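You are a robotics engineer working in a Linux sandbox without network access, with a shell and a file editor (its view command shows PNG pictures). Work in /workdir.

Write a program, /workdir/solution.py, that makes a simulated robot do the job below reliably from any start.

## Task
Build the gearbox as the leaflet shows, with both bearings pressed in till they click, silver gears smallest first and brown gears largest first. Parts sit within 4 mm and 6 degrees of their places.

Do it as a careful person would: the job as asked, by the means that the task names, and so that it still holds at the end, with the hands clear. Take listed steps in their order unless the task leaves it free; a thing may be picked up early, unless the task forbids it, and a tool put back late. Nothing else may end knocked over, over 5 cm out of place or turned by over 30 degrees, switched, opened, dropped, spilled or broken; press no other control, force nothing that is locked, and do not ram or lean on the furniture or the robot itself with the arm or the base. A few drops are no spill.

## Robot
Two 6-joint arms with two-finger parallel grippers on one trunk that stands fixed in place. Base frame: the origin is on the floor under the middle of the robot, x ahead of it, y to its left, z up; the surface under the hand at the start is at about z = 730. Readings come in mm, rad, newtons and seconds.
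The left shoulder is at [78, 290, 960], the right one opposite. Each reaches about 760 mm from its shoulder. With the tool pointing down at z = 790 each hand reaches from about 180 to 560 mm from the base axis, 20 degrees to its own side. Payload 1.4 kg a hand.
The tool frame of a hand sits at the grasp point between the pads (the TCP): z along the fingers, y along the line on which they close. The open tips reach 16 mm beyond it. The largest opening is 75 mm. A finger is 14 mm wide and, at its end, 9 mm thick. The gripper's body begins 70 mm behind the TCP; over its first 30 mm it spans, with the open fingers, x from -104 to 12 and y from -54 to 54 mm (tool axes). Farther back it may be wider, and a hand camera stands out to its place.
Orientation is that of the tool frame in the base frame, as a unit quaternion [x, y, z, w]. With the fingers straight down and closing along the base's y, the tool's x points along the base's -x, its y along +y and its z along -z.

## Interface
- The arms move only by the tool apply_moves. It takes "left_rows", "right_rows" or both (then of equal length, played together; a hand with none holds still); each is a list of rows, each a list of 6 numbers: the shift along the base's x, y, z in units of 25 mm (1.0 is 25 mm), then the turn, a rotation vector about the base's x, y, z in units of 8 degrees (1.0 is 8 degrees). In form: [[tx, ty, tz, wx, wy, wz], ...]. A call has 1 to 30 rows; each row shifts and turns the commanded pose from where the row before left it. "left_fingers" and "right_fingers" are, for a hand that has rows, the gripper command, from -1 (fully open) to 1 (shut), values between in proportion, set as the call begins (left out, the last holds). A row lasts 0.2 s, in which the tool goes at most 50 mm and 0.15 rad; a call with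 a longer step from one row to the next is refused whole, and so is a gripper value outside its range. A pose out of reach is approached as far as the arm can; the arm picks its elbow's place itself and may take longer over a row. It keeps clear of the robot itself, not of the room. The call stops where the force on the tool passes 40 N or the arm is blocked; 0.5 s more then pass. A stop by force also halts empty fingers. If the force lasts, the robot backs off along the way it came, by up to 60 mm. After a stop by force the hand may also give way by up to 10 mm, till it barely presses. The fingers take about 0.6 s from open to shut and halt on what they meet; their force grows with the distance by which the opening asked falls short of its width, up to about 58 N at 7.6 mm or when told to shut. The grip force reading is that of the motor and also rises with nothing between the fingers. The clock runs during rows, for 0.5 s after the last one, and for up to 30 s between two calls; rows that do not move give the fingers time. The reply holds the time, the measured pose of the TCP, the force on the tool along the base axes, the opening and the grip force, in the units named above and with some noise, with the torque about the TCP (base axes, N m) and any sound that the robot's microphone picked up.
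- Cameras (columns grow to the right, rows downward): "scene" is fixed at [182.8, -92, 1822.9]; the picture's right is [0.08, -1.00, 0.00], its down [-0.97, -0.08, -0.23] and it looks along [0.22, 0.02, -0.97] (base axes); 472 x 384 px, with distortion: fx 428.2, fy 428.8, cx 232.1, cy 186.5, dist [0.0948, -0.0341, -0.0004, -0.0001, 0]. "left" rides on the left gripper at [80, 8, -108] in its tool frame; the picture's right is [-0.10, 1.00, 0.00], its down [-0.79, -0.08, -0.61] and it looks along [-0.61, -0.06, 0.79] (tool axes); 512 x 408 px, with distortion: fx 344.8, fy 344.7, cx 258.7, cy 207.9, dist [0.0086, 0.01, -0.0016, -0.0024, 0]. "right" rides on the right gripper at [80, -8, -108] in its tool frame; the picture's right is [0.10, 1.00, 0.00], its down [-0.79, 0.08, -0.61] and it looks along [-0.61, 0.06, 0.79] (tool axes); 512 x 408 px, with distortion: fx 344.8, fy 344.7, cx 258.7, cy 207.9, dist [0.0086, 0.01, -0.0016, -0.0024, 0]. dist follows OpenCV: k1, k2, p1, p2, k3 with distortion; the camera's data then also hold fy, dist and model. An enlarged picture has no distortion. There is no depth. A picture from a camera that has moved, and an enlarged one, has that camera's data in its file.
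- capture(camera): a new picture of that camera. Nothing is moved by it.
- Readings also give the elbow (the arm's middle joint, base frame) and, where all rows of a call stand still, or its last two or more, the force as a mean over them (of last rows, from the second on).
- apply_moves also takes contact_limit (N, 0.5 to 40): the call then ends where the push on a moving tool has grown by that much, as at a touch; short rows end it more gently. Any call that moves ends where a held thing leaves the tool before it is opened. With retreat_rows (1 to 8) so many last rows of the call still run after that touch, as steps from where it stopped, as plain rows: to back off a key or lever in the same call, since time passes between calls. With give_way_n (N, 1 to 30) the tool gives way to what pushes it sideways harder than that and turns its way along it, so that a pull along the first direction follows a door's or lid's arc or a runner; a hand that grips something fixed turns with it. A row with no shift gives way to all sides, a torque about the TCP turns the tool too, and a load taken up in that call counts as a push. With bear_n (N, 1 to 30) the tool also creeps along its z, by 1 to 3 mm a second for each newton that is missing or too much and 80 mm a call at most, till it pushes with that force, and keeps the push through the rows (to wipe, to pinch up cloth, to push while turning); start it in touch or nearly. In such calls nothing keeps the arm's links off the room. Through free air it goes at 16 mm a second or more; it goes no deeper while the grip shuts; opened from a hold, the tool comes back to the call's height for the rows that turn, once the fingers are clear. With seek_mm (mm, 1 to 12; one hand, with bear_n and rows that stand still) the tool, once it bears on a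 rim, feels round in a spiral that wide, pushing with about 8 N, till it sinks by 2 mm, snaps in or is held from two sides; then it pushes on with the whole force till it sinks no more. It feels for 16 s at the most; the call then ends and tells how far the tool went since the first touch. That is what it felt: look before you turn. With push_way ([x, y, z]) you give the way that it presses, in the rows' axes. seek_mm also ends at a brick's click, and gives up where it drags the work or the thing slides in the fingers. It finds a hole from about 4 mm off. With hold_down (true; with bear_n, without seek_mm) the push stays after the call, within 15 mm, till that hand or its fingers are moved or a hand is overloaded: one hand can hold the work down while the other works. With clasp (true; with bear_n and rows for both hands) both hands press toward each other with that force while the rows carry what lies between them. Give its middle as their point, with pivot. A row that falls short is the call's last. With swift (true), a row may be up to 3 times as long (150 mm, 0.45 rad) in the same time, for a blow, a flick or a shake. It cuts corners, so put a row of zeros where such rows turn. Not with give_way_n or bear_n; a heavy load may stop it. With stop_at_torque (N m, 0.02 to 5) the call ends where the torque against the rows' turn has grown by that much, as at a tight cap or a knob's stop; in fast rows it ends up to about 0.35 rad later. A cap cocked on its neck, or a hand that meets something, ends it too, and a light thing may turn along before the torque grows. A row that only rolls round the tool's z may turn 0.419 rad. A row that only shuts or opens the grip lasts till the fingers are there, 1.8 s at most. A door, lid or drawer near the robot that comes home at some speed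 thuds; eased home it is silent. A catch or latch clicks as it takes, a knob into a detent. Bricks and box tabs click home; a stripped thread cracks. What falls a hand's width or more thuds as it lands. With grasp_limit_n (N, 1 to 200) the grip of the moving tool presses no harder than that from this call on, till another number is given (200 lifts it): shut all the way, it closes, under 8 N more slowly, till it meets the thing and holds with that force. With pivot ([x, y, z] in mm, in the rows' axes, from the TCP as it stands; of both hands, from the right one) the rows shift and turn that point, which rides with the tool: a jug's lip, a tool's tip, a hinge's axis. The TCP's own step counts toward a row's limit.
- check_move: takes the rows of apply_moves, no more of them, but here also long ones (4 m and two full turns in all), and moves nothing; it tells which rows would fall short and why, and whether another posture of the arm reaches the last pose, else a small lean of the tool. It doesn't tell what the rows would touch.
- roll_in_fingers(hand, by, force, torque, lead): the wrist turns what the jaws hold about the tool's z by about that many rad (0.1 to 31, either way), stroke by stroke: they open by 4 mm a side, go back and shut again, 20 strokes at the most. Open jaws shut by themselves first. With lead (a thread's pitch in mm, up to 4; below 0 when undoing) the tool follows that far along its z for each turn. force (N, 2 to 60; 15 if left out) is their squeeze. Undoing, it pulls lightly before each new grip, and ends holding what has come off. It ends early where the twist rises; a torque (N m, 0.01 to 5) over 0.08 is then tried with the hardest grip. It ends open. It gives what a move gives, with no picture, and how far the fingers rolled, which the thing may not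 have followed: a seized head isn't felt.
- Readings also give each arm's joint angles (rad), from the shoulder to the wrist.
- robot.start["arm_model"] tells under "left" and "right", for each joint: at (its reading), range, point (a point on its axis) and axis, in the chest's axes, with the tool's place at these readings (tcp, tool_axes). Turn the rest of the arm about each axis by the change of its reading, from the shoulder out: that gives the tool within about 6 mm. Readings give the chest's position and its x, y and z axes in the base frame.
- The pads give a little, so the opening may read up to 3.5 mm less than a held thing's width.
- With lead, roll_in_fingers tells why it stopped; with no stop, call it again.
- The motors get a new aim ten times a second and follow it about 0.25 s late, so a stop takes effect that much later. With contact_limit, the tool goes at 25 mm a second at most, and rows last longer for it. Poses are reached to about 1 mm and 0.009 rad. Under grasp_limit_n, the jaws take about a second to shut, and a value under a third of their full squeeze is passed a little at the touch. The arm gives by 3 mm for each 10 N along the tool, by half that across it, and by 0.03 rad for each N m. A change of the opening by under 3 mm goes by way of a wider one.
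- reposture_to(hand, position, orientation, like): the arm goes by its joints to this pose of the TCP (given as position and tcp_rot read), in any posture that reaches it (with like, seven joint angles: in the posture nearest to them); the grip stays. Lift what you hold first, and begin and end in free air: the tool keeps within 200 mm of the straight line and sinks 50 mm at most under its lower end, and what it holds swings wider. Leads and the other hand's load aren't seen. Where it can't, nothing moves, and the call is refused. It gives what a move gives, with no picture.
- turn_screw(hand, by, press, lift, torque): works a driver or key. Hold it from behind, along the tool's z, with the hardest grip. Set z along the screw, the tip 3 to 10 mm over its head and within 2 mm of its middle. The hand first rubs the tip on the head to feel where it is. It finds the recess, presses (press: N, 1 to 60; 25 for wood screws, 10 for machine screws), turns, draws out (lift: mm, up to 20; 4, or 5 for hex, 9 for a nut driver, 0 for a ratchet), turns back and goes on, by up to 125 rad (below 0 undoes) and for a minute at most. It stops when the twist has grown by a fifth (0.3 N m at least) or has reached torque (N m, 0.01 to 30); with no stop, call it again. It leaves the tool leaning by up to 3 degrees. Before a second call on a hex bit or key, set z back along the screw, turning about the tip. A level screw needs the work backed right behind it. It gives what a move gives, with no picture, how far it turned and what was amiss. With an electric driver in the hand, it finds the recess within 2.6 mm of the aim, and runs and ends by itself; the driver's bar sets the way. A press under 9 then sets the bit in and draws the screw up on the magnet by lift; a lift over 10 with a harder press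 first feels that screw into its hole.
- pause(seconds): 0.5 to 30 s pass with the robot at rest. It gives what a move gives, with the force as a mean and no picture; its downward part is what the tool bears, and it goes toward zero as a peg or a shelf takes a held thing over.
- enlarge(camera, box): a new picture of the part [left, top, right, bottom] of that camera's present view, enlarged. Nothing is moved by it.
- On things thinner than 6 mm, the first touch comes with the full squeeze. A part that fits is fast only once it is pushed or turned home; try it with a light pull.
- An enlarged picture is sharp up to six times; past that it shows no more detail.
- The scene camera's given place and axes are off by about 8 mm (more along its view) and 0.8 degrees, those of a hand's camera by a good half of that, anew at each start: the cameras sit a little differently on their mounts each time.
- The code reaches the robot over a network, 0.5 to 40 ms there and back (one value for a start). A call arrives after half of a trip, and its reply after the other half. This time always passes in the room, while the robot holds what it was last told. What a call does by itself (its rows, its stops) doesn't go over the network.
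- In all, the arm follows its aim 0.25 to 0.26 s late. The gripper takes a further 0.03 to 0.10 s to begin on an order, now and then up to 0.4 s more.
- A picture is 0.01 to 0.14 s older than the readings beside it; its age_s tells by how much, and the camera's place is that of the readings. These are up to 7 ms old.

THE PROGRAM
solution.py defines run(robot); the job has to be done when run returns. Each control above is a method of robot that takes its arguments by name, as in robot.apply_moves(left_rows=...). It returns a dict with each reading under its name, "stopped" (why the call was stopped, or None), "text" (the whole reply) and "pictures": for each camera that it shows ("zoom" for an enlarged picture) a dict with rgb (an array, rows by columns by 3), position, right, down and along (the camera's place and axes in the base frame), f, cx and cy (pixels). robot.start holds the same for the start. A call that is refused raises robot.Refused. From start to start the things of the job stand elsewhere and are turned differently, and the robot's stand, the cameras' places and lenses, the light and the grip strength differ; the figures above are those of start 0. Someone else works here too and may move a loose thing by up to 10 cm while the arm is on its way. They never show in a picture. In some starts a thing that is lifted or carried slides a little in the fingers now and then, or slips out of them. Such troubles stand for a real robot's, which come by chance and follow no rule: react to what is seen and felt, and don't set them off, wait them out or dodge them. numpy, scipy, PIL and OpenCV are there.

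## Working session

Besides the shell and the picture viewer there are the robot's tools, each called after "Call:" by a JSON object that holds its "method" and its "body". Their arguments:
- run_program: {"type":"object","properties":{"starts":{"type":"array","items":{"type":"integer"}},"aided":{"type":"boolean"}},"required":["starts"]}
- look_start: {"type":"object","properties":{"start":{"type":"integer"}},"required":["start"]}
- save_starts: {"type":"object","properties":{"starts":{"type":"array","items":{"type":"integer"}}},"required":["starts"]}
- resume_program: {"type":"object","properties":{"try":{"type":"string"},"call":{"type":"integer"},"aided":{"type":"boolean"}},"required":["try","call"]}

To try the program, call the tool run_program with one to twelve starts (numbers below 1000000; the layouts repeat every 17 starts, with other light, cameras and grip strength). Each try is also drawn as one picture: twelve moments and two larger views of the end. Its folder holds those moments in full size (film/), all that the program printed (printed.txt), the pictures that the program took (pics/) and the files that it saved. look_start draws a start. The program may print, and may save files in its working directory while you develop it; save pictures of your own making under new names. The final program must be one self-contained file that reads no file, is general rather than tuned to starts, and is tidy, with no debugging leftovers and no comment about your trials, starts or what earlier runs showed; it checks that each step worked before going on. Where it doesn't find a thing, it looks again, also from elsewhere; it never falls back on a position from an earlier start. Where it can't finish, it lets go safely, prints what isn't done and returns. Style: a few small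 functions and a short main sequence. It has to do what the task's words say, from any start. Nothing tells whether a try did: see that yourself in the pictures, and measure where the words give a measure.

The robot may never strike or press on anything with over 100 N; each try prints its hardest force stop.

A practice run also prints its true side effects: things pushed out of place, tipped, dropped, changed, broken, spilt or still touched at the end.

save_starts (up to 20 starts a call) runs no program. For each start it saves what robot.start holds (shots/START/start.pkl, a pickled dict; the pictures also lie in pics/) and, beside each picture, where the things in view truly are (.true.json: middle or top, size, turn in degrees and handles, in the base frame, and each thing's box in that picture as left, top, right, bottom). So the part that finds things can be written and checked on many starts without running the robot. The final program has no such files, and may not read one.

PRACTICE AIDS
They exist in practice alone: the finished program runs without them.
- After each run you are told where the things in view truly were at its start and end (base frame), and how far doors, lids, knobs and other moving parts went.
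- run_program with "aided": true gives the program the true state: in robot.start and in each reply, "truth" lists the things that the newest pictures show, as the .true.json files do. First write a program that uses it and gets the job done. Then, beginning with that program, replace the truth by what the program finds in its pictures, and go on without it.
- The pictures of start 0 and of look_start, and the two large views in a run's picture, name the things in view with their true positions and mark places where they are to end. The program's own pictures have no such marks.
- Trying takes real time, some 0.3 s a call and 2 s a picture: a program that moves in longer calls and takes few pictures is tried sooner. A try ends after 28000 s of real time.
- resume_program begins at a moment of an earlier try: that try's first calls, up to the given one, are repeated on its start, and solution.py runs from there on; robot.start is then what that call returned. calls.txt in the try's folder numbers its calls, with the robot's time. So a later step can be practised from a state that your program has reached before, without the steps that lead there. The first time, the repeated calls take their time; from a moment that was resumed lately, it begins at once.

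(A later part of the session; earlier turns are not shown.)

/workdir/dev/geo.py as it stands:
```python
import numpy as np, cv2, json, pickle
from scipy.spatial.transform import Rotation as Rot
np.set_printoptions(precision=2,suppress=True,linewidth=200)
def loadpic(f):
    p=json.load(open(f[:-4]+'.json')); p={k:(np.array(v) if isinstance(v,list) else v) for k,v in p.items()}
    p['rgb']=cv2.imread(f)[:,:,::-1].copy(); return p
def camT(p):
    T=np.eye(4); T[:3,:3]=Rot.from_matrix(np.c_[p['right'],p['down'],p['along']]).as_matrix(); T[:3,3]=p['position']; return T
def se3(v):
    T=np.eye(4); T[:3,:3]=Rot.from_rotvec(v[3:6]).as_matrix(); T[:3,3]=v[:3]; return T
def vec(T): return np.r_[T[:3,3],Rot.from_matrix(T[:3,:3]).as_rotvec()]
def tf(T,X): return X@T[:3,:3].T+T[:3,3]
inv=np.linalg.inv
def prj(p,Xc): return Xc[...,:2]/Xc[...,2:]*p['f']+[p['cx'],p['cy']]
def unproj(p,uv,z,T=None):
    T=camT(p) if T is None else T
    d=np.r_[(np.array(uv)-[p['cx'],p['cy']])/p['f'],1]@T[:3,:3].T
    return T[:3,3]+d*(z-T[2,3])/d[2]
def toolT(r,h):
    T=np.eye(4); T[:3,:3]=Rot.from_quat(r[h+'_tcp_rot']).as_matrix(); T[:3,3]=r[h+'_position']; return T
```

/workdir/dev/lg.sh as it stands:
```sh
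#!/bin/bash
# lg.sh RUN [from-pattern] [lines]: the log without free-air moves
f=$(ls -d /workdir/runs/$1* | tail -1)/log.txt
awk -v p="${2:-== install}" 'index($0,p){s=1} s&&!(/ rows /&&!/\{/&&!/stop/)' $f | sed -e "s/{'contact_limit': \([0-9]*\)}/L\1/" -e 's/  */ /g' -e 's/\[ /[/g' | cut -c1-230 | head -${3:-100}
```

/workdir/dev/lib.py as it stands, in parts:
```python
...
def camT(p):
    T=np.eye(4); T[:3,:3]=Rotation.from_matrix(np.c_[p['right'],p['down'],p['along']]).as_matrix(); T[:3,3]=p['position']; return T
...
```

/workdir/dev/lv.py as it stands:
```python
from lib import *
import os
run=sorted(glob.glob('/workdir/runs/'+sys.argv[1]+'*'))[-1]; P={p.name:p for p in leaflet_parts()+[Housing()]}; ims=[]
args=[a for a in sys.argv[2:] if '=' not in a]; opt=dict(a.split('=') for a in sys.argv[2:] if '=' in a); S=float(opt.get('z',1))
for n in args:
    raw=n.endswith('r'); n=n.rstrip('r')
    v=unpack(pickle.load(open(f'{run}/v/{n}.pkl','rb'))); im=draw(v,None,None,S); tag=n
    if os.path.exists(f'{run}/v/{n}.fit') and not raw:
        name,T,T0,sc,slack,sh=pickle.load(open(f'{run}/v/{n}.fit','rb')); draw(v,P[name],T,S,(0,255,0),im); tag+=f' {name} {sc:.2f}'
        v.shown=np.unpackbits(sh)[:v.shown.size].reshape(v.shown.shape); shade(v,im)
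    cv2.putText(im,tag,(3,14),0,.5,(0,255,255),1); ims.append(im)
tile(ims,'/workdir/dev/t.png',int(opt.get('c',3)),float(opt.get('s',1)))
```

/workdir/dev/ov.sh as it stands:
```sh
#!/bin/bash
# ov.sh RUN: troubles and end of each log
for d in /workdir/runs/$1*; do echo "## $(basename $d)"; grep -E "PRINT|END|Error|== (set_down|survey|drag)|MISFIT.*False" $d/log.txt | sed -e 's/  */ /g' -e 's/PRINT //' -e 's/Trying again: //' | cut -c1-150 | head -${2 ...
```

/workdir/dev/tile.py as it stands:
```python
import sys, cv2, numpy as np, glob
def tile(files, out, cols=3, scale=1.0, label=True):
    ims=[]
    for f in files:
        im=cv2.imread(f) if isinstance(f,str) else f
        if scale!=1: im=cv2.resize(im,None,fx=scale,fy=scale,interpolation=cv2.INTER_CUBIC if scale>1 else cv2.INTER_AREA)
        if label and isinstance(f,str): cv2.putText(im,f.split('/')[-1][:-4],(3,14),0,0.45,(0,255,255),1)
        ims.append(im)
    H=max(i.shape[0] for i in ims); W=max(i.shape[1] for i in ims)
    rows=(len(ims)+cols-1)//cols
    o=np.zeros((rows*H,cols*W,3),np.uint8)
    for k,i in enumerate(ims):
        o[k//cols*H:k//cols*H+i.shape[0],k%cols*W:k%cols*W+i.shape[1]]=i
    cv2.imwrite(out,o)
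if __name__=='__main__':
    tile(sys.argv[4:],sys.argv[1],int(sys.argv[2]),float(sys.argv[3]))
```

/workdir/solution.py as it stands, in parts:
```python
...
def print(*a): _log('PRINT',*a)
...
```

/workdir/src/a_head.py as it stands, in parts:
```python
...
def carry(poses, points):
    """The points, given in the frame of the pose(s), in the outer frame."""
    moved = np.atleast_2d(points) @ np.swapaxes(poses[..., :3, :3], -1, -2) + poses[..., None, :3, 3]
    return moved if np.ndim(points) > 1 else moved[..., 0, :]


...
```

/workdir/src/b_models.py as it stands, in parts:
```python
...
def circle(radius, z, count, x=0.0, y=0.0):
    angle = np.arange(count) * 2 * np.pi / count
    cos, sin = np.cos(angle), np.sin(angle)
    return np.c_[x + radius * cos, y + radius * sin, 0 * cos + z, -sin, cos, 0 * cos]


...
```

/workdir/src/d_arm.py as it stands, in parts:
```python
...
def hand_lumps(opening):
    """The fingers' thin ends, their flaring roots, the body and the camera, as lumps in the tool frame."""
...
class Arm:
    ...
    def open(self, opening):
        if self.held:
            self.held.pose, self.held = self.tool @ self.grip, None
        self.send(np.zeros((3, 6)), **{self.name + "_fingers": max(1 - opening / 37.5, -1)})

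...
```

Call:
{"method": "run_program", "body": {"starts": [0,13,5,10]}}

```text
start 0: the program ran to its end; ended at 638 s after 576 calls; force stops 0; side effects: none; picture: runs/018_start0/film.png
truly, at the start (base frame, mm): silver gear shaft middle [324.0, 161.0, 777.0], turned -79.0 degrees; small silver gear middle [271.0, -85.0, 736.0], turned -106.0 degrees; medium silver gear middle [510.0, -319.0, 736.0], turned 180.0 degrees; large silver gear middle [555.0, -241.0, 740.0], turned -61.0 degrees; brown gear shaft middle [272.0, 164.0, 769.0], turned -168.0 degrees; large brown gear middle [554.0, 60.0, 740.0], turned -5.0 degrees; medium brown gear middle [606.0, 319.0, 736.0], turned -103.0 degrees; small brown gear middle [338.0, -251.0, 736.0], turned -164.0 degrees; shaft bridge middle [420.0, -231.0, 736.0], turned -89.0 degrees; small red-sealed bearing middle [633.0, 134.0, 734.0], turned -151.0 degrees; large red-sealed bearing middle [538.0, 134.0, 740.0], turned 179.0 degrees; cork clutch disc middle [368.0, -435.0, 744.0], turned -90.0 degrees; shaft block middle [376.0, 202.0, 742.0], turned -91.0 degrees; cork clutch disc middle [368.0, -579.0, 744.0], turned -76.0 degrees; ribbed drain board middle [440.0, -507.0, 736.0], turned -90.0 degrees; cork clutch disc middle [512.0, -435.0, 744.0], turned -62.0 degrees
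truly, at the end (base frame, mm): silver gear shaft middle [324.0, 161.0, 777.0], turned -79.0 degrees; small silver gear middle [271.0, -85.0, 736.0], turned -106.0 degrees; medium silver gear middle [510.0, -319.0, 736.0], turned 180.0 degrees; large silver gear middle [555.0, -241.0, 740.0], turned -61.0 degrees; brown gear shaft middle [272.0, 164.0, 769.0], turned -168.0 degrees; large brown gear middle [554.0, 60.0, 740.0], turned -5.0 degrees; medium brown gear middle [606.0, 319.0, 736.0], turned -103.0 degrees; small brown gear middle [338.0, -251.0, 736.0], turned -164.0 degrees; shaft bridge middle [420.0, -231.0, 736.0], turned -89.0 degrees; small red-sealed bearing middle [376.0, 18.0, 763.0], turned 43.0 degrees; large red-sealed bearing middle [538.0, 134.0, 740.0], turned 179.0 degrees; cork clutch disc middle [368.0, -435.0, 744.0], turned -90.0 degrees; yellow bump stop middle [340.0, 480.0, 741.0], turned -90.0 degrees; cork clutch disc middle [368.0, -579.0, 744.0], turned -76.0 degrees; ribbed drain board middle [440.0, -507.0, 736.0], turned -90.0 degrees; black spring cap middle [440.0, 460.0, 739.0], turned -90.0 degrees
fitted 0

start 13: the program ran to its end; ended at 603 s after 589 calls; force stops 0; side effects: none; picture: runs/018_start13/film.png
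truly, at the start (base frame, mm): silver gear shaft middle [433.0, 76.0, 769.0], turned 151.0 degrees; small silver gear middle [315.0, 0.0, 736.0], turned -7.0 degrees; medium silver gear middle [718.0, -234.0, 736.0], turned -99.0 degrees; large silver gear middle [604.0, 148.0, 740.0], turned -20.0 degrees; brown gear shaft middle [675.0, 78.0, 769.0], turned -100.0 degrees; large brown gear middle [596.0, -10.0, 740.0], turned -52.0 degrees; medium brown gear middle [647.0, 267.0, 736.0], turned -106.0 degrees; small brown gear middle [520.0, -136.0, 736.0], turned 86.0 degrees; shaft bridge middle [389.0, -289.0, 736.0], turned 125.0 degrees; small red-sealed bearing middle [291.0, 87.0, 734.0], turned -126.0 degrees; large red-sealed bearing middle [350.0, 209.0, 744.0], turned -104.0 degrees; shaft block middle [417.0, 182.0, 742.0], turned -100.0 degrees; long gear tray middle [596.0, -55.0, 735.0], turned -90.0 degrees; black spring cap middle [490.0, 410.0, 739.0], turned -90.0 degrees
truly, at the end (base frame, mm): silver gear shaft middle [433.0, 76.0, 769.0], turned 151.0 degrees; small silver gear middle [315.0, 0.0, 736.0], turned -7.0 degrees; medium silver gear middle [718.0, -234.0, 736.0], turned -99.0 degrees; large silver gear middle [604.0, 148.0, 740.0], turned -20.0 degrees; brown gear shaft middle [675.0, 78.0, 769.0], turned -100.0 degrees; large brown gear middle [596.0, -10.0, 740.0], turned -52.0 degrees; medium brown gear middle [647.0, 267.0, 736.0], turned -106.0 degrees; small brown gear middle [520.0, -136.0, 736.0], turned 86.0 degrees; shaft bridge middle [389.0, -289.0, 736.0], turned 125.0 degrees; small red-sealed bearing middle [425.0, -33.0, 760.0], turned 174.0 degrees; large red-sealed bearing middle [425.0, -77.0, 761.0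], turned -88.0 degrees; cork clutch disc middle [418.0, -485.0, 744.0], turned -90.0 degrees; cork clutch disc middle [418.0, -629.0, 744.0], turned -76.0 degrees; black spring cap middle [490.0, 410.0, 739.0], turned -90.0 degrees; ribbed drain board middle [490.0, -557.0, 736.0], turned -90.0 degrees; shaft block middle [417.0, 182.0, 742.0], turned -100.0 degrees
fitted 1

start 5: the program ran to its end; ended at 1054 s after 667 calls; force stops 0; side effects: none; picture: runs/018_start5/film.png
truly, at the start (base frame, mm): silver gear shaft middle [450.0, 55.0, 746.0], turned 74.0 degrees; small silver gear middle [250.0, 279.0, 736.0], turned 58.0 degrees; medium silver gear middle [301.0, -304.0, 736.0], turned 152.0 degrees; large silver gear middle [510.0, -290.0, 740.0], turned 103.0 degrees; brown gear shaft middle [311.0, -167.0, 777.0], turned -44.0 degrees; large brown gear middle [495.0, 92.0, 740.0], turned 114.0 degrees; medium brown gear middle [465.0, 172.0, 740.0], turned 60.0 degrees; small brown gear middle [487.0, -47.0, 740.0], turned 12.0 degrees; shaft bridge middle [231.0, -162.0, 736.0], turned 93.0 degrees; small red-sealed bearing middle [225.0, 203.0, 734.0], turned 145.0 degrees; large red-sealed bearing middle [226.0, 32.0, 736.0], turned -75.0 degrees; yellow bump stop middle [290.0, 430.0, 741.0], turned -90.0 degrees; black spring cap middle [390.0, 410.0, 739.0], turned -90.0 degrees; spring collar middle [290.0, 660.0, 739.0], turned -90.0 degrees; red shock spring middle [460.0, 650.0, 787.0], turned -90.0 degrees; long gear tray middle [498.0, -71.0, 735.0], turned -89.0 degrees
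truly, at the end (base frame, mm): silver gear shaft middle [450.0, 55.0, 746.0], turned 74.0 degrees; small silver gear middle [250.0, 279.0, 736.0], turned 58.0 degrees; medium silver gear middle [301.0, -304.0, 736.0], turned 152.0 degrees; large silver gear middle [510.0, -290.0, 740.0], turned 103.0 degrees; brown gear shaft middle [311.0, -167.0, 777.0], turned -44.0 degrees; large brown gear middle [495.0, 92.0, 740.0], turned 114.0 degrees; medium brown gear middle [465.0, 172.0, 740.0], turned 60.0 degrees; small brown gear middle [487.0, -47.0, 740.0], turned 12.0 degrees; shaft bridge middle [231.0, -162.0, 736.0], turned 93.0 degrees; small red-sealed bearing middle [325.0, -33.0, 760.0], turned -12.0 degrees; large red-sealed bearing middle [226.0, 32.0, 736.0], turned -75.0 degrees; yellow bump stop middle [290.0, 430.0, 741.0], turned -90.0 degrees; cork clutch disc middle [318.0, -485.0, 744.0], turned -90.0 degrees; black spring cap middle [390.0, 410.0, 739.0], turned -90.0 degrees; spring collar middle [290.0, 660.0, 739.0], turned -90.0 degrees; cork clutch disc middle [318.0, -629.0, 744.0], turned -76.0 degrees
fitted 1

start 10: the program ran to its end; ended at 1176 s after 787 calls; force stops 0; side effects: none; picture: runs/018_start10/film.png
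truly, at the start (base frame, mm): silver gear shaft middle [588.0, -52.0, 769.0], turned -160.0 degrees; small silver gear middle [361.0, 247.0, 736.0], turned 50.0 degrees; medium silver gear middle [375.0, -395.0, 736.0], turned -141.0 degrees; large silver gear middle [496.0, -194.0, 740.0], turned -9.0 degrees; brown gear shaft middle [441.0, -100.0, 746.0], turned -134.0 degrees; large brown gear middle [525.0, 26.0, 740.0], turned 151.0 degrees; medium brown gear middle [502.0, -111.0, 740.0], turned 153.0 degrees; small brown gear middle [416.0, -41.0, 740.0], turned 19.0 degrees; shaft bridge middle [263.0, -281.0, 736.0], turned -55.0 degrees; small red-sealed bearing middle [601.0, 202.0, 734.0], turned -93.0 degrees; large red-sealed bearing middle [277.0, 120.0, 744.0], turned 142.0 degrees; yellow bump stop middle [290.0, 380.0, 741.0], turned -90.0 degrees; black spring cap middle [390.0, 360.0, 739.0], turned -90.0 degrees; red shock spring middle [460.0, 600.0, 787.0], turned -90.0 degrees; spring collar middle [290.0, 610.0, 739.0], turned -90.0 degrees; cork clutch disc middle [318.0, -535.0, 744.0], turned -90.0 degrees
truly, at the end (base frame, mm): silver gear shaft middle [325.0, -84.0, 782.0], turned 169.0 degrees; small silver gear middle [361.0, 247.0, 736.0], turned 50.0 degrees; medium silver gear middle [376.0, -401.0, 736.0], turned -141.0 degrees; large silver gear middle [500.0, -195.0, 740.0], turned -9.0 degrees; brown gear shaft middle [435.0, 40.0, 743.0], turned 62.0 degrees; large brown gear middle [526.0, 25.0, 740.0], turned 152.0 degrees; medium brown gear middle [509.0, -115.0, 740.0], turned 149.0 degrees; small brown gear middle [416.0, -41.0, 740.0], turned 19.0 degrees; shaft bridge middle [266.0, -253.0, 736.0], turned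 -50.0 degrees; small red-sealed bearing middle [325.0, -83.0, 760.0], turned 158.0 degrees; large red-sealed bearing middle [325.0, -127.0, 758.0], turned -48.0 degrees; yellow bump stop middle [290.0, 380.0, 741.0], turned -90.0 degrees; cork clutch disc middle [318.0, -535.0, 744.0], turned -90.0 degrees; spring collar middle [290.0, 610.0, 739.0], turned -90.0 degrees; black spring cap middle [390.0, 360.0, 739.0], turned -90.0 degrees; red shock spring middle [460.0, 600.0, 787.0], turned -90.0 degrees
fitted 3
```

```bash
cd /workdir; dev/ov.sh 018 7; dev/lg.sh 018_start0 "== place" 45
```

```text
## 018_start0
 21.5 == survey
 159.4 MISFIT small bearing False [-1.5 -1.9 1.1] 12.6
 172.9 MISFIT small bearing False [-1.6 -1.7 1.5] 12.3
 186.8 MISFIT small bearing False [-1.5 -2.5 0.1] 13.8
 229.0 the fingers did not get down round the small bearing.
 274.0 == set_down left calls 219
 383.2 MISFIT small bearing False [1.3 1.1 2.5] 7.9
## 018_start10
 23.1 == survey
 242.2 MISFIT large bearing False [-0.7 0.3 5.4] 15.5
 390.7 == set_down right calls 303
 450.0 lost sight of the housing.
 450.0 == set_down right calls 341
 533.5 lost sight of the housing.
 539.3 == set_down right calls 385
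## 018_start13
 24.5 == survey
 238.4 MISFIT large bearing False [ 0.5 -0.7 2.2] 9.8
 251.6 MISFIT large bearing False [ 0.6 -0.7 2.3] 9.7
 264.9 MISFIT large bearing False [ 0.6 -0.7 2.3] 9.8
 278.2 MISFIT large bearing False [ 0.5 -0.6 2.3] 9.8
 291.1 MISFIT large bearing False [ 0.5 -0.4 2.7] 9.7
 304.8 MISFIT large bearing False [ 0.5 -0.7 2.2] 9.8
## 018_start5
 25.3 == survey
 116.7 the small bearing is not where it should be.
 122.8 == survey
 151.8 the fingers did not get down round the small bearing.
 184.8 the fingers did not get down round the small bearing.
 231.5 the fingers did not get down round the small bearing.
 268.8 the fingers did not get down round the small bearing.
 124.2 == place left small bearing calls 93
 130.4 see#43 housing 0.63 c1.0 [376.1 -7.8 752.4] d [-1.2 9.1 2.4] tilt 1.3
 130.4 err [-27. -27.6 84.4] tilt 0.7
 135.9 l rows 18 [27.3 27.6 -67.3 -0.1 0.7 0.4] L14 -> [368. -6. 797.1] F [-0.6 -0.2 1.9] w 26.5 s0.27 
 135.9 see#44 small bearing 0.86 c0.7 [377.4 3.6 782.2] d [0.7 0.5 -0.6] tilt 1.2
 135.9 hold small bearing [-1.9 -0.4 20.2] slant 35.2 side 0.1 w 26.5
 135.9 see#45 housing 0.59 c1.0 [377.8 -16.5 749.2] d [0.4 0.3 -0.8] tilt 0.6
 135.9 err [-0.2 -1.4 22.9] tilt 1.3
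 137.3 l rows 3 [0.5 1.5 -10.7 0.3 1.3 -1. ] L14 -> [368.7 -1.1 787.5] F [-1.7 1.7 0.4] w 26.5 s0.22 
 137.3 see#46 housing 0.55 c1.0 [377.2 -17.2 749.1] d [-0.2 -0.3 -0.9] tilt 0.2
 137.3 err [0.6 3.4 12. ] tilt 0.8
 138.2 l rows 1 [-0.5 -2.5 0.1 -0.6 0.2 -0.4] L14 -> [369.5 -4.5 787.2] F [1.1 -1.3 -0.2] w 26.5 s0.19 
 138.2 see#47 housing 0.59 c1.0 [377.2 -18.9 751.4] d [-0.1 -2.1 1.4] tilt 0.1
 138.2 err [1.4 1.7 10.6] tilt 0.3
 139.1 l rows 1 [-1. -1.3 0.1 -0.2 0.1 0.2] L14 -> [368.4 -1.8 785.3] F [-0.8 2. -0.3] w 26.5 s0.18 
 139.1 see#48 housing 0.56 c1.0 [378.2 -15.5 750.2] d [0.9 1.3 0.2] tilt 0.1
 139.1 err [1. 0.5 9.6] tilt 0.1
 139.1 steer off 1.06
 140.6 l rows 4 [0. 0. -17. -0. 0. -0.] L15 -> [366.7 -2.5 774.5] F [-2.1 1.6 11.2] w 26.5 s0.18 
 140.6 see#49 housing 0.61 c1.0 [378. -16.7 746.9] d [0.6 0.1 -3.1] tilt 0.1
 140.6 err [0.5 0.3 1.9] tilt 0.7
 142.2 l rows 3 [0. 0. 0. 0. 0. 0.] {'left_fingers': 0.040000000000000036} -> [368.4 -6.3 777.9] F [-1.5 -1.2 11.2] w 36.2 s0.18 
 145.4 == inspect small bearing calls 111
 145.4 see#50 housing 0.58 c1.0 [376.8 -16.7 752.7] d [-0.5 0.2 2.7] tilt 0.5
 145.4 see#51 small bearing 0.82 c1.0 [374.3 2.4 763. ] d [-3.2 -2.6 1.1] tilt 12.0
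 150.9 see#52 housing 0.81 c1.0 [376.2 -22.7 747.7] d [-1.1 -5.8 -2.3] tilt 1.3
 150.9 see#53 small bearing 0.88 c1.0 [375.1 3.5 763.4] d [0.7 1.1 0.4] tilt 15.8
 154.3 see#54 housing 0.76 c1.0 [381.2 -14.2 750.3] d [3.9 2.6 0.3] tilt 0.6
 154.3 see#55 small bearing 0.88 c1.0 [375. 3.5 762.1] d [-0.1 0. -1.3] tilt 11.6
 159.4 see#56 housing 0.81 c1.0 [370.5 -22.9 750.6] d [-6.8 -6. 0.6] tilt 0.9
 159.4 see#57 small bearing 0.90 c1.0 [375.5 2.6 760.5] d [0.6 -0.9 -1.6] tilt 12.6
 159.4 see#58 small bearing 0.88 c1.0 [375.5 2.8 761.1] d [-0. 0.3 0.6] tilt 12.6
 159.4 MISFIT small bearing False [-1.5 -1.9 1.1] 12.6
 159.4 == inspect small bearing calls 126
 159.4 see#59 housing 0.81 c1.0 [377.4 -16.8 750.1] d [0.1 -0. 0.1] tilt 0.0
 159.4 see#60 small bearing 0.90 c1.0 [375.5 2.8 760.9] d [-0. -0.1 -0.2] tilt 12.9
 163.9 see#61 housing 0.81 c1.0 [382.1 -14.2 748.5] d [4.7 2.6 -1.5] tilt 0.6
 163.9 see#62 small bearing 0.88 c1.0 [374.7 3.8 764.3] d [-0.8 1. 3.4] tilt 15.4
 167.8 see#63 housing 0.73 c1.0 [377.9 -12.7 751. ] d [0.6 4.1 1. ] tilt 0.5
 167.8 see#64 small bearing 0.89 c1.0 [375.2 3.5 761.8] d [0.4 -0.3 -2.5] tilt 12.0
 172.9 see#65 housing 0.77 c1.0 [372.4 -24.6 750.2] d [-4.9 -7.7 0.2] tilt 1.0
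 172.9 see#66 small bearing 0.91 c1.0 [375.4 3.1 761.6] d [0.2 -0.4 -0.2] tilt 13.3
 172.9 see#67 small bearing 0.88 c1.0 [375.5 3.1 761.5] d [0.1 -0. -0.1] tilt 12.3
 172.9 MISFIT small bearing False [-1.6 -1.7 1.5] 12.3
 172.9 == inspect small bearing calls 141
```

```bash
cd /workdir; dev/lg.sh 018_start0 "== install" 22; python3 dev/lv.py 018_start0 40 41 44 49 51 57 c=3
```

```text
 90.2 == install small bearing calls 69
 90.2 == pick small bearing calls 69
 90.2 plan small bearing cost 11.8 left slant 35 pitch 35 head 8 at [640. 132.7 734. ]
 103.8 l rows 3 [0. 0. 0. 0. 0. 0.] {'left_fingers': -0.1200000000000001} -> [592.2 122.9 864.2] F [-3.6 2.4 0.1] w 42.3 s0.00 
 103.8 see#34 small bearing 0.90 c1.0 [637.2 130.7 736.9] d [-2.9 -2. 2.9] tilt 1.1
 103.8 plan small bearing cost 9.3 left slant 35 pitch 35 head -0 at [637.1 130.7 734. ]
 107.3 see#36 small bearing 0.89 c1.0 [639. 130.7 734.9] d [1.9 -0. 0.9] tilt 1.2
 113.5 l rows 22 [42.6 -0.9 -89.3 0.1 -0.2 -1.2] L14 -> [630.5 130.7 768. ] F [-5. 1.5 0.6] w 42.3 s0.08 
 113.5 see#37 small bearing 0.80 c1.0 [637.2 129.9 734.3] d [-1.7 -0.7 -0.6] tilt 1.4
 114.3 l rows 1 [1.8 -0.3 -3.6 -0.2 0.1 -0.1] L14 -> [632.6 130. 766.5] F [-2.8 2.2 1.7] w 42.3 s0.10 
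 114.3 see#38 small bearing 0.79 c1.0 [637.9 129.8 734.6] d [0.8 -0.1 0.3] tilt 1.5
 115.2 l rows 1 [-1.9 -0.4 -1.5 0.1 0.3 0. ] L14 -> [629.4 130.3 763.1] F [1.6 -1.2 0.1] w 42.3 s0.08 
 115.2 see#39 small bearing 0.81 c1.0 [636.1 129. 735. ] d [-1.7 -0.7 0.4] tilt 2.5
 115.2 steer off 1.26
 116.5 l rows 3 [-0.3 -1.2 -12.3 0. 0. 0. ] L14 -> [630.4 128.6 752.1] F [-3.5 -0.6 1.2] w 42.3 s0.10 
 116.5 see#40 small bearing 0.79 c0.9 [635.6 129.1 734.3] d [-0.6 0.1 -0.7] tilt 2.2
 118.2 l rows 1 [-0.2 -1.1 -2. -0. 0. 0. ] L14 -> [627.3 127.4 747.7] F [1.6 -1.1 6.9] w 42.3 s0.00 
 118.2 see#41 small bearing 0.77 c0.8 [635.2 127. 734.3] d [-0.6 -2.1 0. ] tilt 2.1
 120.1 l rows 5 [0. 0. 0. 0. 0. 0.] {'left_fingers': 1} -> [629.4 127.4 747.8] F [-2.6 0.9 1.1] w 26.5 s0.03 
 124.2 see#42 small bearing 0.89 c0.8 [638.7 126.7 845.9] d [5.4 -0.3 -1.1] tilt 0.3
 124.2 hold small bearing [-1.5 -0.3 19.2] slant 35.2 side 0.1 w 26.5
 124.2 == place left small bearing calls 93
```

View /workdir/dev/t.png

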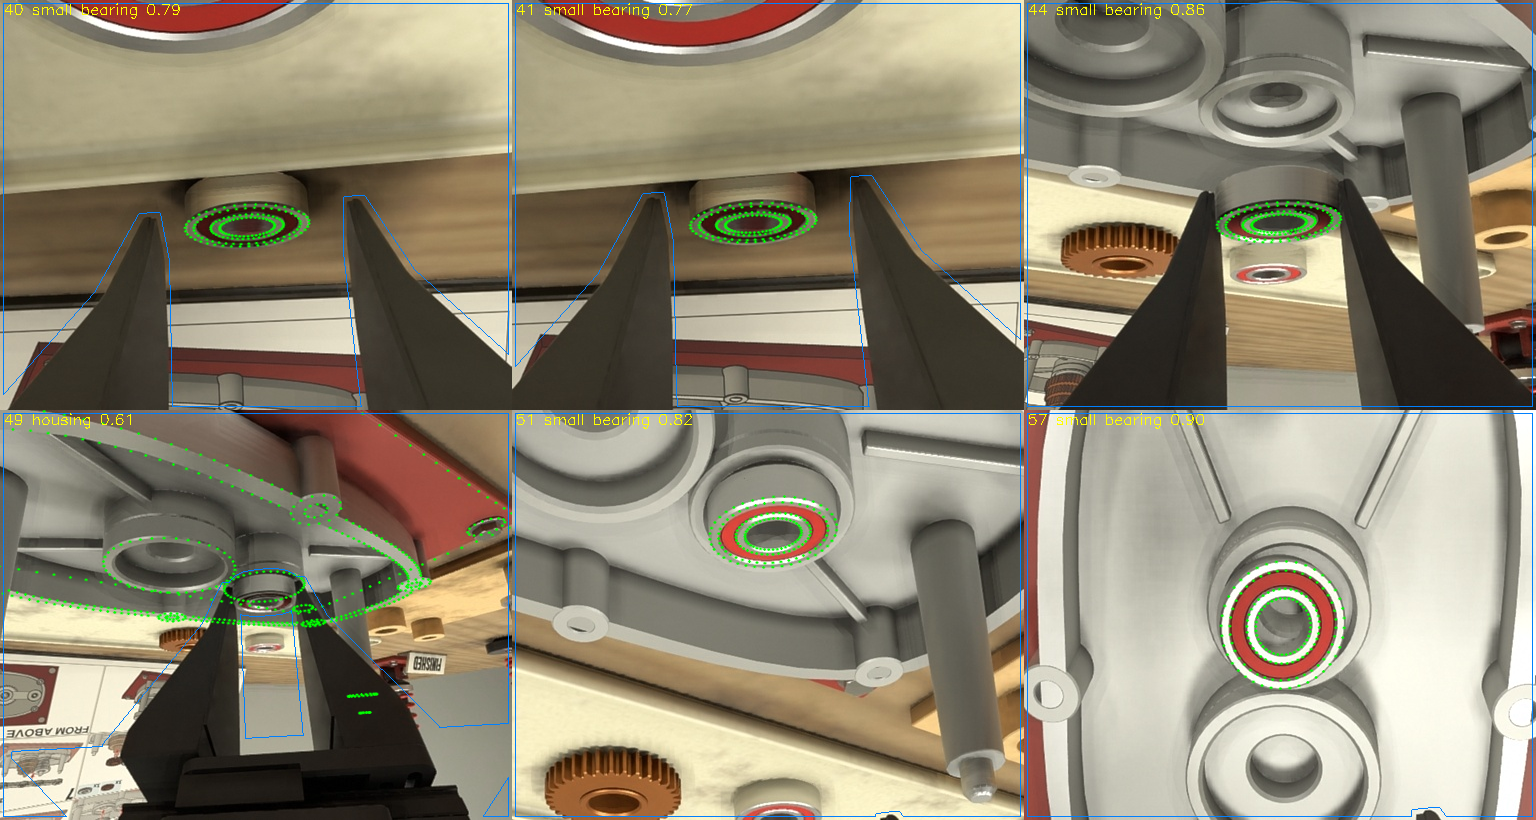

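```bash
cd /workdir; grep -h END runs/018*/log.txt; sed -n '69,72p' runs/018_start0/calls.txt | cut -c1-200; dev/lg.sh 018_start5 "== install" 48
```

```text
 637.6 END real 783 cpu 101 calls 576 fitted 0 housing [377.3 -16.8 730. ]
1176.0 END real 1298 cpu 159 calls 787 fitted 3 housing [ 312.8 -122.1  730. ]
 603.1 END real 759 cpu 102 calls 589 fitted 1 housing [421.5 -54.7 730. ]
1054.0 END real 1097 cpu 167 calls 667 fitted 1 housing [336.  -77.3 730. ]
69 91.2 s enlarge
70 96.3 s apply_moves
71 101.5 s apply_moves
72 102.5 s pause
 92.8 == install small bearing calls 67
 92.8 == pick small bearing calls 67
 92.8 plan small bearing cost 3.2 left slant -5 pitch 5 head -8 at [240.2 186.5 734. ]
 104.8 l rows 3 [0. 0. 0. 0. 0. 0.] {'left_fingers': -0.1200000000000001} -> [244.3 181.9 858. ] F [-1.7 1.1 0.3] w 41.8 s0.00 
 104.8 see#32 small bearing 0.96 c1.0 [238.2 186.2 732.1] d [-2.1 -0.3 -1.9] tilt 1.8
 104.8 plan small bearing cost 2.6 left slant 0 pitch 0 head -7 at [238.2 186.1 734. ]
 110.0 see#34 small bearing 0.94 c1.0 [240.8 184.8 736.9] d [2.5 -1.3 2.9] tilt 0.2
 116.7 l rows 21 [2. 1.3 -91.1 0.2 -0.3 0.5] L14 -> [241.5 186.2 767.4] F [-0.6 -1.1 0.9] w 41.8 s0.00 
 116.7 see#35 small bearing 0.03 c0.0 [247.7 176.1 731.5] d [6.9 -8.7 -5.4] tilt 26.7
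 116.7 PRINT Trying again: the small bearing is not where it should be.
 122.8 == survey
 125.2 see#37 small bearing 0.98 c1.0 [239.6 189.1 735. ] d [-0. 0.2 0.5] tilt 2.4
 125.2 map small bearing [240 189 735] 0.98; large bearing [236 10 734] 1.00; silver shaft [463 39 745] 0.60; brown shaft [321 -190 777] 0.79; large brown gear [518 84 733] 0.80; small silver gear [263 264 732] 0.87; medium brown 
 125.2 == pick small bearing calls 86
 125.2 plan small bearing cost 6.3 left slant -5 pitch 5 head -89 at [239.8 189.1 735. ]
 134.9 l rows 3 [0. 0. 0. 0. 0. 0.] {'left_fingers': -0.1200000000000001} -> [234.1 182.8 857.5] F [-1.3 0.6 0.1] w 41.8 s0.00 
 134.9 see#38 small bearing 0.96 c1.0 [231.9 185.6 733.6] d [-7.9 -3.5 -1.5] tilt 2.5
 134.9 plan small bearing cost 5.6 left slant -5 pitch 5 head -86 at [231.8 185.5 734. ]
 139.1 see#40 small bearing 0.96 c1.0 [232.8 184.1 733. ] d [1. -1.3 -1. ] tilt 1.6
 145.7 l rows 21 [-2.6 4.9 -94.3 -0.2 0. 1.1] L14 -> [232.9 184. 764.8] F [-0.1 0.4 1.6] w 41.8 s0.00 
 145.7 see#41 small bearing 0.96 c1.0 [232.5 184.2 733.3] d [-0.2 0.2 0.2] tilt 0.4
 145.7 steer off 0.75
 147.5 l rows 4 [-0.7 0.3 -13.9 -0. -0. -0. ] L14 -> [232.4 184.9 754.6] F [-0.9 -1.8 4.4] w 42.1 s0.00 STOP the force on the tool changed by
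 147.5 see#42 small bearing 0.91 c1.0 [232. 184.4 733.7] d [-0.5 0.2 0.4] tilt 0.4
 148.8 l rows 1 [0.4 -0.5 -4.1 -0. -0. 0. ] L14 -> [232.4 185. 754.5] F [-0.7 -1.8 4.4] w 42.1 s0.00 STOP the force on the tool changed by
 148.8 see#43 small bearing 0.94 c1.0 [233.4 183.7 732.7] d [1.3 -0.7 -0.9] tilt 0.7
 150.3 l rows 1 [0.4 -0.5 -4.1 -0. 0. -0. ] L14 -> [232.3 184.9 754.4] F [0.2 -2.8 4.7] w 42.1 s0.00 STOP the force on the tool changed by
 150.3 see#44 small bearing 0.93 c1.0 [232.3 183.7 733.9] d [-1.2 0. 1.2] tilt 0.4
 151.8 l rows 1 [0.4 -0.4 -4.1 -0. -0. 0. ] L14 -> [232.3 184.9 754.3] F [-1.8 -2.1 5.5] w 42.1 s0.00 STOP the force on the tool changed by
 151.8 see#45 small bearing 0.94 c1.0 [232.5 184.6 733.2] d [0.2 0.9 -0.8] tilt 0.3
 151.8 PRINT Trying again: the fingers did not get down round the small bearing.
 158.1 == pick small bearing calls 108
 158.1 plan small bearing cost 7.4 left slant -5 pitch 5 head 22 at [232.5 184.6 734. ]
 167.4 l rows 3 [0. 0. 0. 0. 0. 0.] {'left_fingers': -0.1200000000000001} -> [242.1 189.7 859.1] F [1.3 0.2 -0.5] w 41.8 s0.00 
 167.4 see#46 small bearing 0.94 c1.0 [241.1 188.6 735.7] d [8.6 4. 1.7] tilt 2.4
 167.4 plan small bearing cost 6.6 left slant 0 pitch 0 head 45 at [241.3 188.6 734. ]
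 173.0 see#48 small bearing 0.95 c1.0 [244.8 191.8 733.6] d [3.5 3.2 -0.4] tilt 1.5
 179.1 l rows 21 [5.4 3.1 -92.5 -0.4 -0.2 0.1] L14 -> [246.8 190. 767.8] F [0.3 -0.4 1.8] w 41.8 s0.18 
 179.1 see#49 small bearing 0.85 c1.0 [243.5 190.6 734.3] d [-1.3 -1.1 0.7] tilt 0.2
 180.7 l rows 1 [-1.8 0.6 -1.8 -0.1 0.2 -0.9] L14 -> [245. 191.4 763.9] F [-0.7 -1.6 1.2] w 41.8 s0.20 
 180.7 see#50 small bearing 0.84 c1.0 [243.9 191.4 733.6] d [0.4 0.8 -0.7] tilt 0.5
 180.7 steer off 1.97
 182.0 l rows 3 [-1.4 -1.3 -13.3 -0. -0. 0. ] L14 -> [244.6 192.7 755.1] F [-0.3 -0.6 1.6] w 41.8 s0.24 
 182.0 see#51 small bearing 0.80 c1.0 [244.6 190.2 733.7] d [0.7 -1.3 0. ] tilt 0.7
 183.0 l rows 1 [-0.4 -1.2 -3.9 -0. -0. -0. ] L14 -> [244.9 192.6 755.1] F [0. -0.3 1. ] w 41.8 s0.24 
 183.0 see#52 small bearing 0.82 c1.0 [244.4 190.1 733.9] d [-0.1 -0.1 0.2] tilt 0.6
 183.9 l rows 1 [-0.8 -1.3 -3.7 0. -0. 0. ] L14 -> [244.9 192.6 755.1] F [-0.3 -0.7 0.4] w 41.8 s0.24 
 183.9 see#53 small bearing 0.82 c1.0 [244.6 190.3 733.5] d [0.2 0.2 -0.4] tilt 0.7
```

```bash
cd /workdir; python3 dev/lv.py 018_start5 34 35r 42 45 53 41 c=3;  grep -n "184.8\|183.9\|231.5" runs/018_start5/log.txt | cut -c1-200 | head; sed -n '1,12p' <(dev/lg.sh 018_start5 "see#53") 
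```

```text
47: 110.0   see#34 small bearing 0.94 c1.0 [240.8 184.8 736.9] d [ 2.5 -1.3  2.9] tilt 0.2
96: 183.9   l rows 1 [-0.8 -1.3 -3.7  0.  -0.   0. ] {'contact_limit': 14} -> [244.9 192.6 755.1] F [-0.3 -0.7  0.4] w 41.8 s0.24 
97: 183.9   see#53 small bearing 0.82 c1.0 [244.6 190.3 733.5] d [ 0.2  0.2 -0.4] tilt 0.7
98: 184.8   l rows 1 [-0.5 -1.1 -4.1  0.   0.  -0. ] {'contact_limit': 14} -> [244.8 192.6 755. ] F [ 0.4 -0.6  1.5] w 41.8 s0.24 
99: 184.8   see#54 small bearing 0.81 c1.0 [244.2 190.  734.1] d [-0.3 -0.3  0.6] tilt 0.2
100: 184.8 PRINT Trying again: the fingers did not get down round the small bearing.
111: 213.6  plan small bearing cost 7.7 right slant 20 pitch 20 head 91 at [234.1 184.8 734. ]
129: 231.5   r rows 1 [ 1.1 -1.7 -4.   0.  -0.  -0. ] {'contact_limit': 14} -> [237.6 178.1 750.9] F [-3.7 -1.1 18.8] w 41.7 s0.00 
130: 231.5   see#65 small bearing 0.74 c1.0 [236.6 182.4 731.7] d [-0.2  1.4 -1. ] tilt 1.6
131: 231.5 PRINT Trying again: the fingers did not get down round the small bearing.
 183.9 see#53 small bearing 0.82 c1.0 [244.6 190.3 733.5] d [0.2 0.2 -0.4] tilt 0.7
 184.8 l rows 1 [-0.5 -1.1 -4.1 0. 0. -0. ] L14 -> [244.8 192.6 755. ] F [0.4 -0.6 1.5] w 41.8 s0.24 
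 184.8 see#54 small bearing 0.81 c1.0 [244.2 190. 734.1] d [-0.3 -0.3 0.6] tilt 0.2
 184.8 PRINT Trying again: the fingers did not get down round the small bearing.
 191.2 == pick small bearing calls 132
 191.2 plan small bearing cost 7.5 right slant 20 pitch 20 head 86 at [244.2 190. 734.1]
 213.6 r rows 3 [0. 0. 0. 0. 0. 0.] {'right_fingers': -0.1200000000000001} -> [242.9 162.2 859.9] F [-0.8 -4.7 0. ] w 41.7 s0.14 
 213.6 see#55 small bearing 0.92 c1.0 [234. 184.9 737.8] d [-10.2 -5.1 3.7] tilt 1.7
 213.6 plan small bearing cost 7.7 right slant 20 pitch 20 head 91 at [234.1 184.8 734. ]
 217.9 see#57 small bearing 0.92 c1.0 [234.1 185.1 734.5] d [-0. 0.3 0.5] tilt 2.4
 223.8 r rows 21 [-0.5 25.1 -88.7 0.6 -0.2 0.1] L14 -> [235.2 177.9 768.2] F [-1.8 -5.3 0.3] w 41.7 s0.07 
 223.8 see#58 small bearing 0.84 c1.0 [233.9 184.3 733.4] d [-0.3 -0.6 -1.1] tilt 1.7
```

View /workdir/dev/t.png

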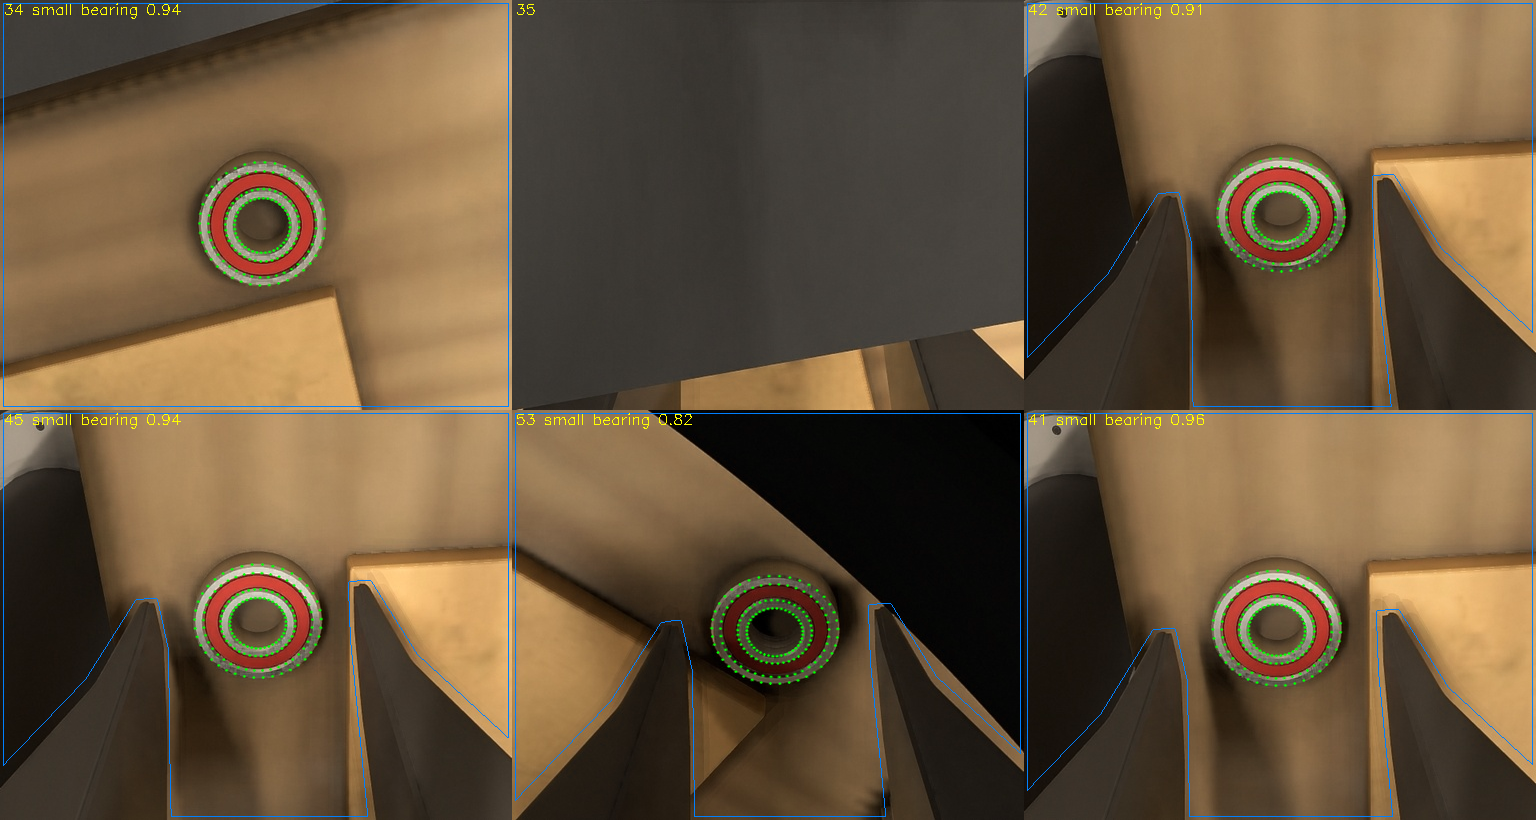

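View /workdir/runs/018_start5/film.png

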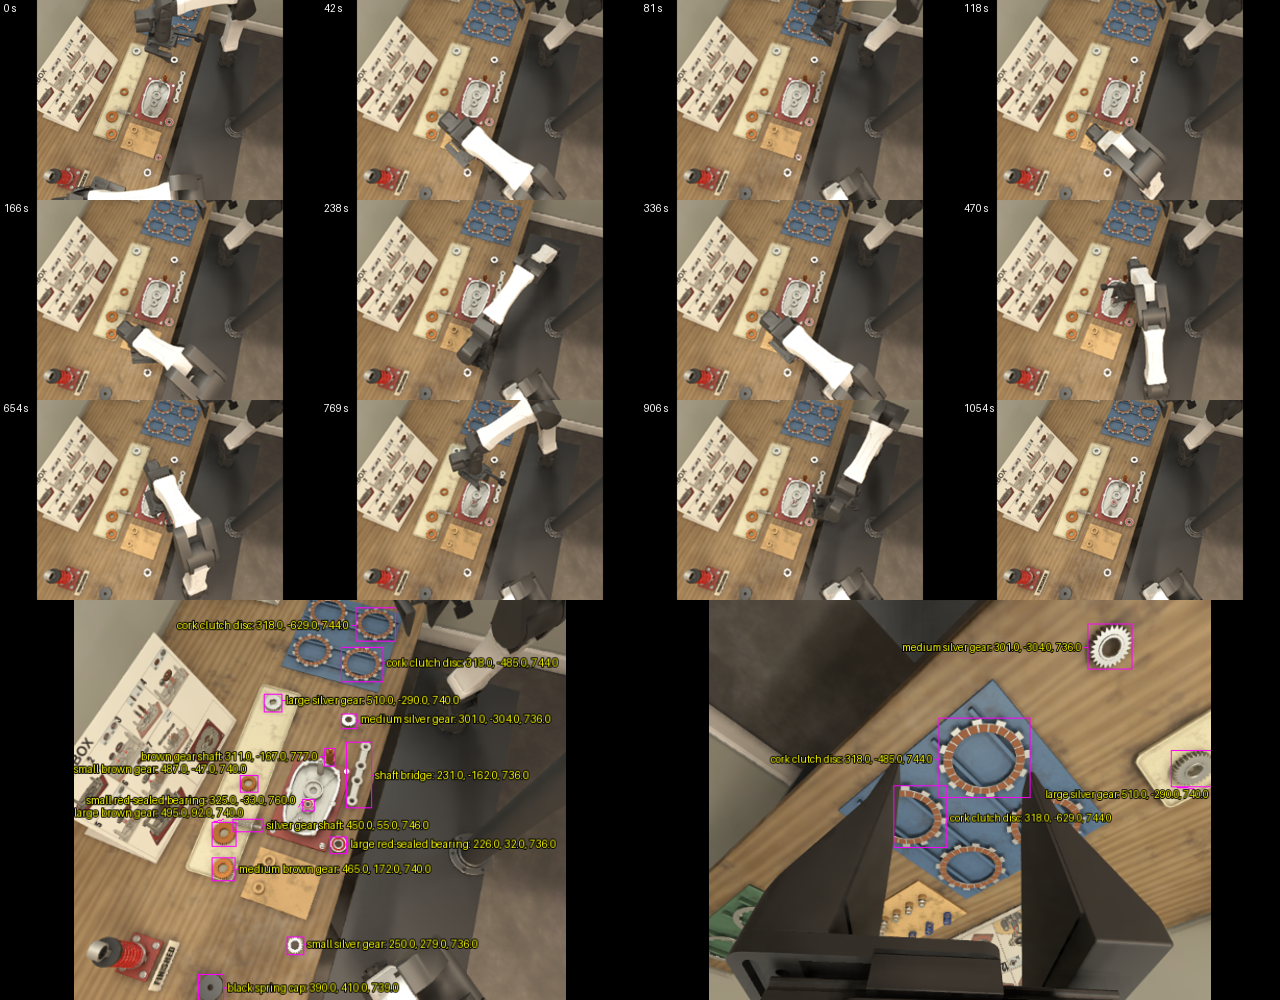

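```bash
cd /workdir; ls runs/018_start5/film; sed -n '76,80p;116,121p' runs/018_start5/calls.txt | cut -c1-200; python3 -c "
import cv2,glob
f=sorted(glob.glob('runs/018_start5/film/*'))
a=cv2.imread(f[3]); b=cv2.imread(f[4]); print(a.shape)
import numpy as np
cv2.imwrite('dev/t.png',np.hstack([a,b]))"; cat dev/kin.py | head -30; grep -rn "check_move" dev/*.py runs/*/solution.py | head -5 | cut -c1-250
```

```text
00_0s.png
01_42s.png
02_81s.png
03_118s.png
04_166s.png
05_238s.png
06_336s.png
07_470s.png
08_654s.png
09_769s.png
10_906s.png
11_1054s.png
76 111.0 s enlarge
77 116.7 s apply_moves
78 116.7 s enlarge
79 118.3 s pause
80 122.0 s apply_moves
116 174.0 s enlarge
117 179.1 s apply_moves
118 179.1 s enlarge
119 180.7 s apply_moves
120 180.8 s enlarge
121 182.0 s apply_moves
(400, 640, 3)
from geo import *
def ik(T,side):
    R,p=T[:3,:3],T[:3,3]; C=p-166.7*R[:,2]-44*R[:,0]-[60,side*300,960]
    az=np.arctan2(C[1],C[0]); f=np.array([np.cos(az),np.sin(az),0]); l=np.array([-np.sin(az),np.cos(az),0])
    z=R[:,2]; b=np.arcsin(z@l); a=np.arctan2(z@f,-z[2]); link=np.sin(a)*f+[0,0,-np.cos(a)]
    W=C-73.7*link; r,h=W@f-20,W[2]; d=np.hypot(r,h)
    c=(d*d-264**2-252.2**2)/(2*264*252.2); e=np.arccos(np.clip(c,-1,1))
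    q2=np.arctan2(r,h)-np.arctan2(252.2*np.sin(e),264+252.2*np.cos(e)); q4=e+0.2402
    x0=np.cross(l,link)
    q7=np.arctan2(np.cross(x0,R[:,0])@z,x0@R[:,0])
    return np.array([az,q2,q4,np.pi-a-q2-q4,b,q7]),d
if __name__=='__main__':
    K=pickle.load(open('K.pkl','rb')); np.set_printoptions(precision=3)
    for k in K[:32:5]:
        print(k['h'],ik(toolT(k['r'],k['h']),1 if k['h']=='left' else -1)[0],np.array(k['q'])[[0,1,3,4,5,6]])
```

View /workdir/dev/t.png

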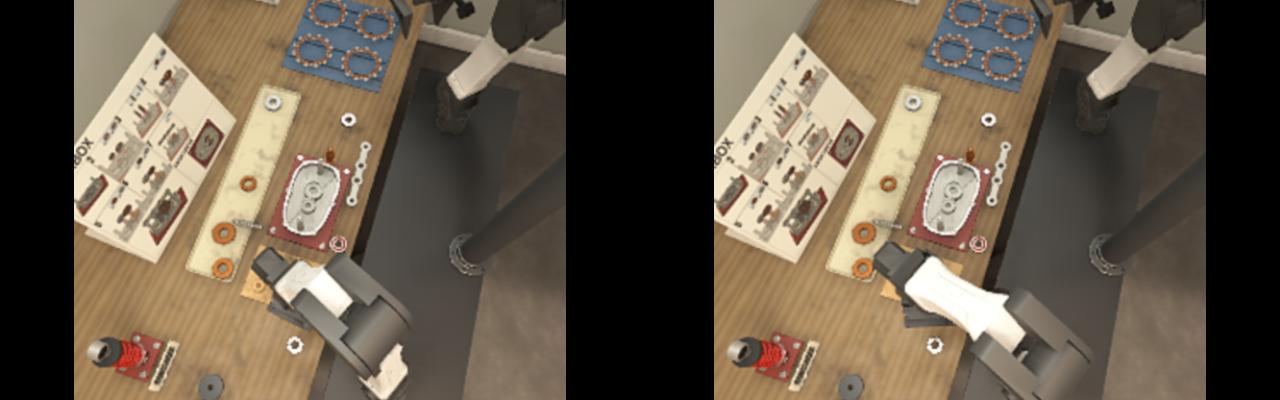

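```bash
cd /workdir/dev; cat > c3.py <<'E'
from lib import *
ims=[]
for s in (0,5):
    S=pickle.load(open(f'/workdir/shots/{s}/start.pkl','rb')); p=S['pictures']['scene']; T=camT(p)
    im=cv2.resize(p['rgb'][:,:,::-1],None,fx=2,fy=2,interpolation=cv2.INTER_CUBIC); im=(255*(im/255)**.6).astype(np.uint8)
    K=np.array([[p['f'],0,p['cx']],[0,p['fy'],p['cy']],[0,0,1]])
    for x in (120,140,160,180):
        pts=carry(inv(T),np.array([(x,y,893) for y in range(-500,500,40)],float))
        u=cv2.projectPoints(pts,np.zeros(3),np.zeros(3),K,np.array(p['dist']))[0][:,0]*2+.5
        for q in u: cv2.circle(im,(int(q[0]),int(q[1])),1,(0,255,0),-1)
    ims.append(im[400:])
cv2.imwrite('t.png',np.vstack(ims))
for n in (35,53):
    e=pickle.load(open(f'/workdir/runs/018_start5/v/{n}.pkl','rb')); print(e['camera'][:3,3],e['tool'][:3,3], carry(e['tool'],hand_lumps(42)[4]))
E
python3 c3.py
```

```text
[159.66 207.47 882.25] [241.12 188.22 767.84] [[342.71 119.72 833.95]
 [342.81 119.97 897.95]
 [354.6  235.11 833.49]
 [354.69 235.36 897.49]
 [219.37 132.42 834.09]
 [219.46 132.67 898.09]
 [231.25 247.81 833.62]
 [231.34 248.06 897.62]]
[178.18 140.46 868.31] [245.24 191.71 754.41] [[362.65 225.76 821.03]
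 [362.38 225.55 885.03]
 [281.39 308.54 820.96]
 [281.11 308.32 884.95]
 [274.17 138.89 820.35]
 [273.9  138.68 884.35]
 [192.91 221.66 820.28]
 [192.63 221.45 884.28]]
```

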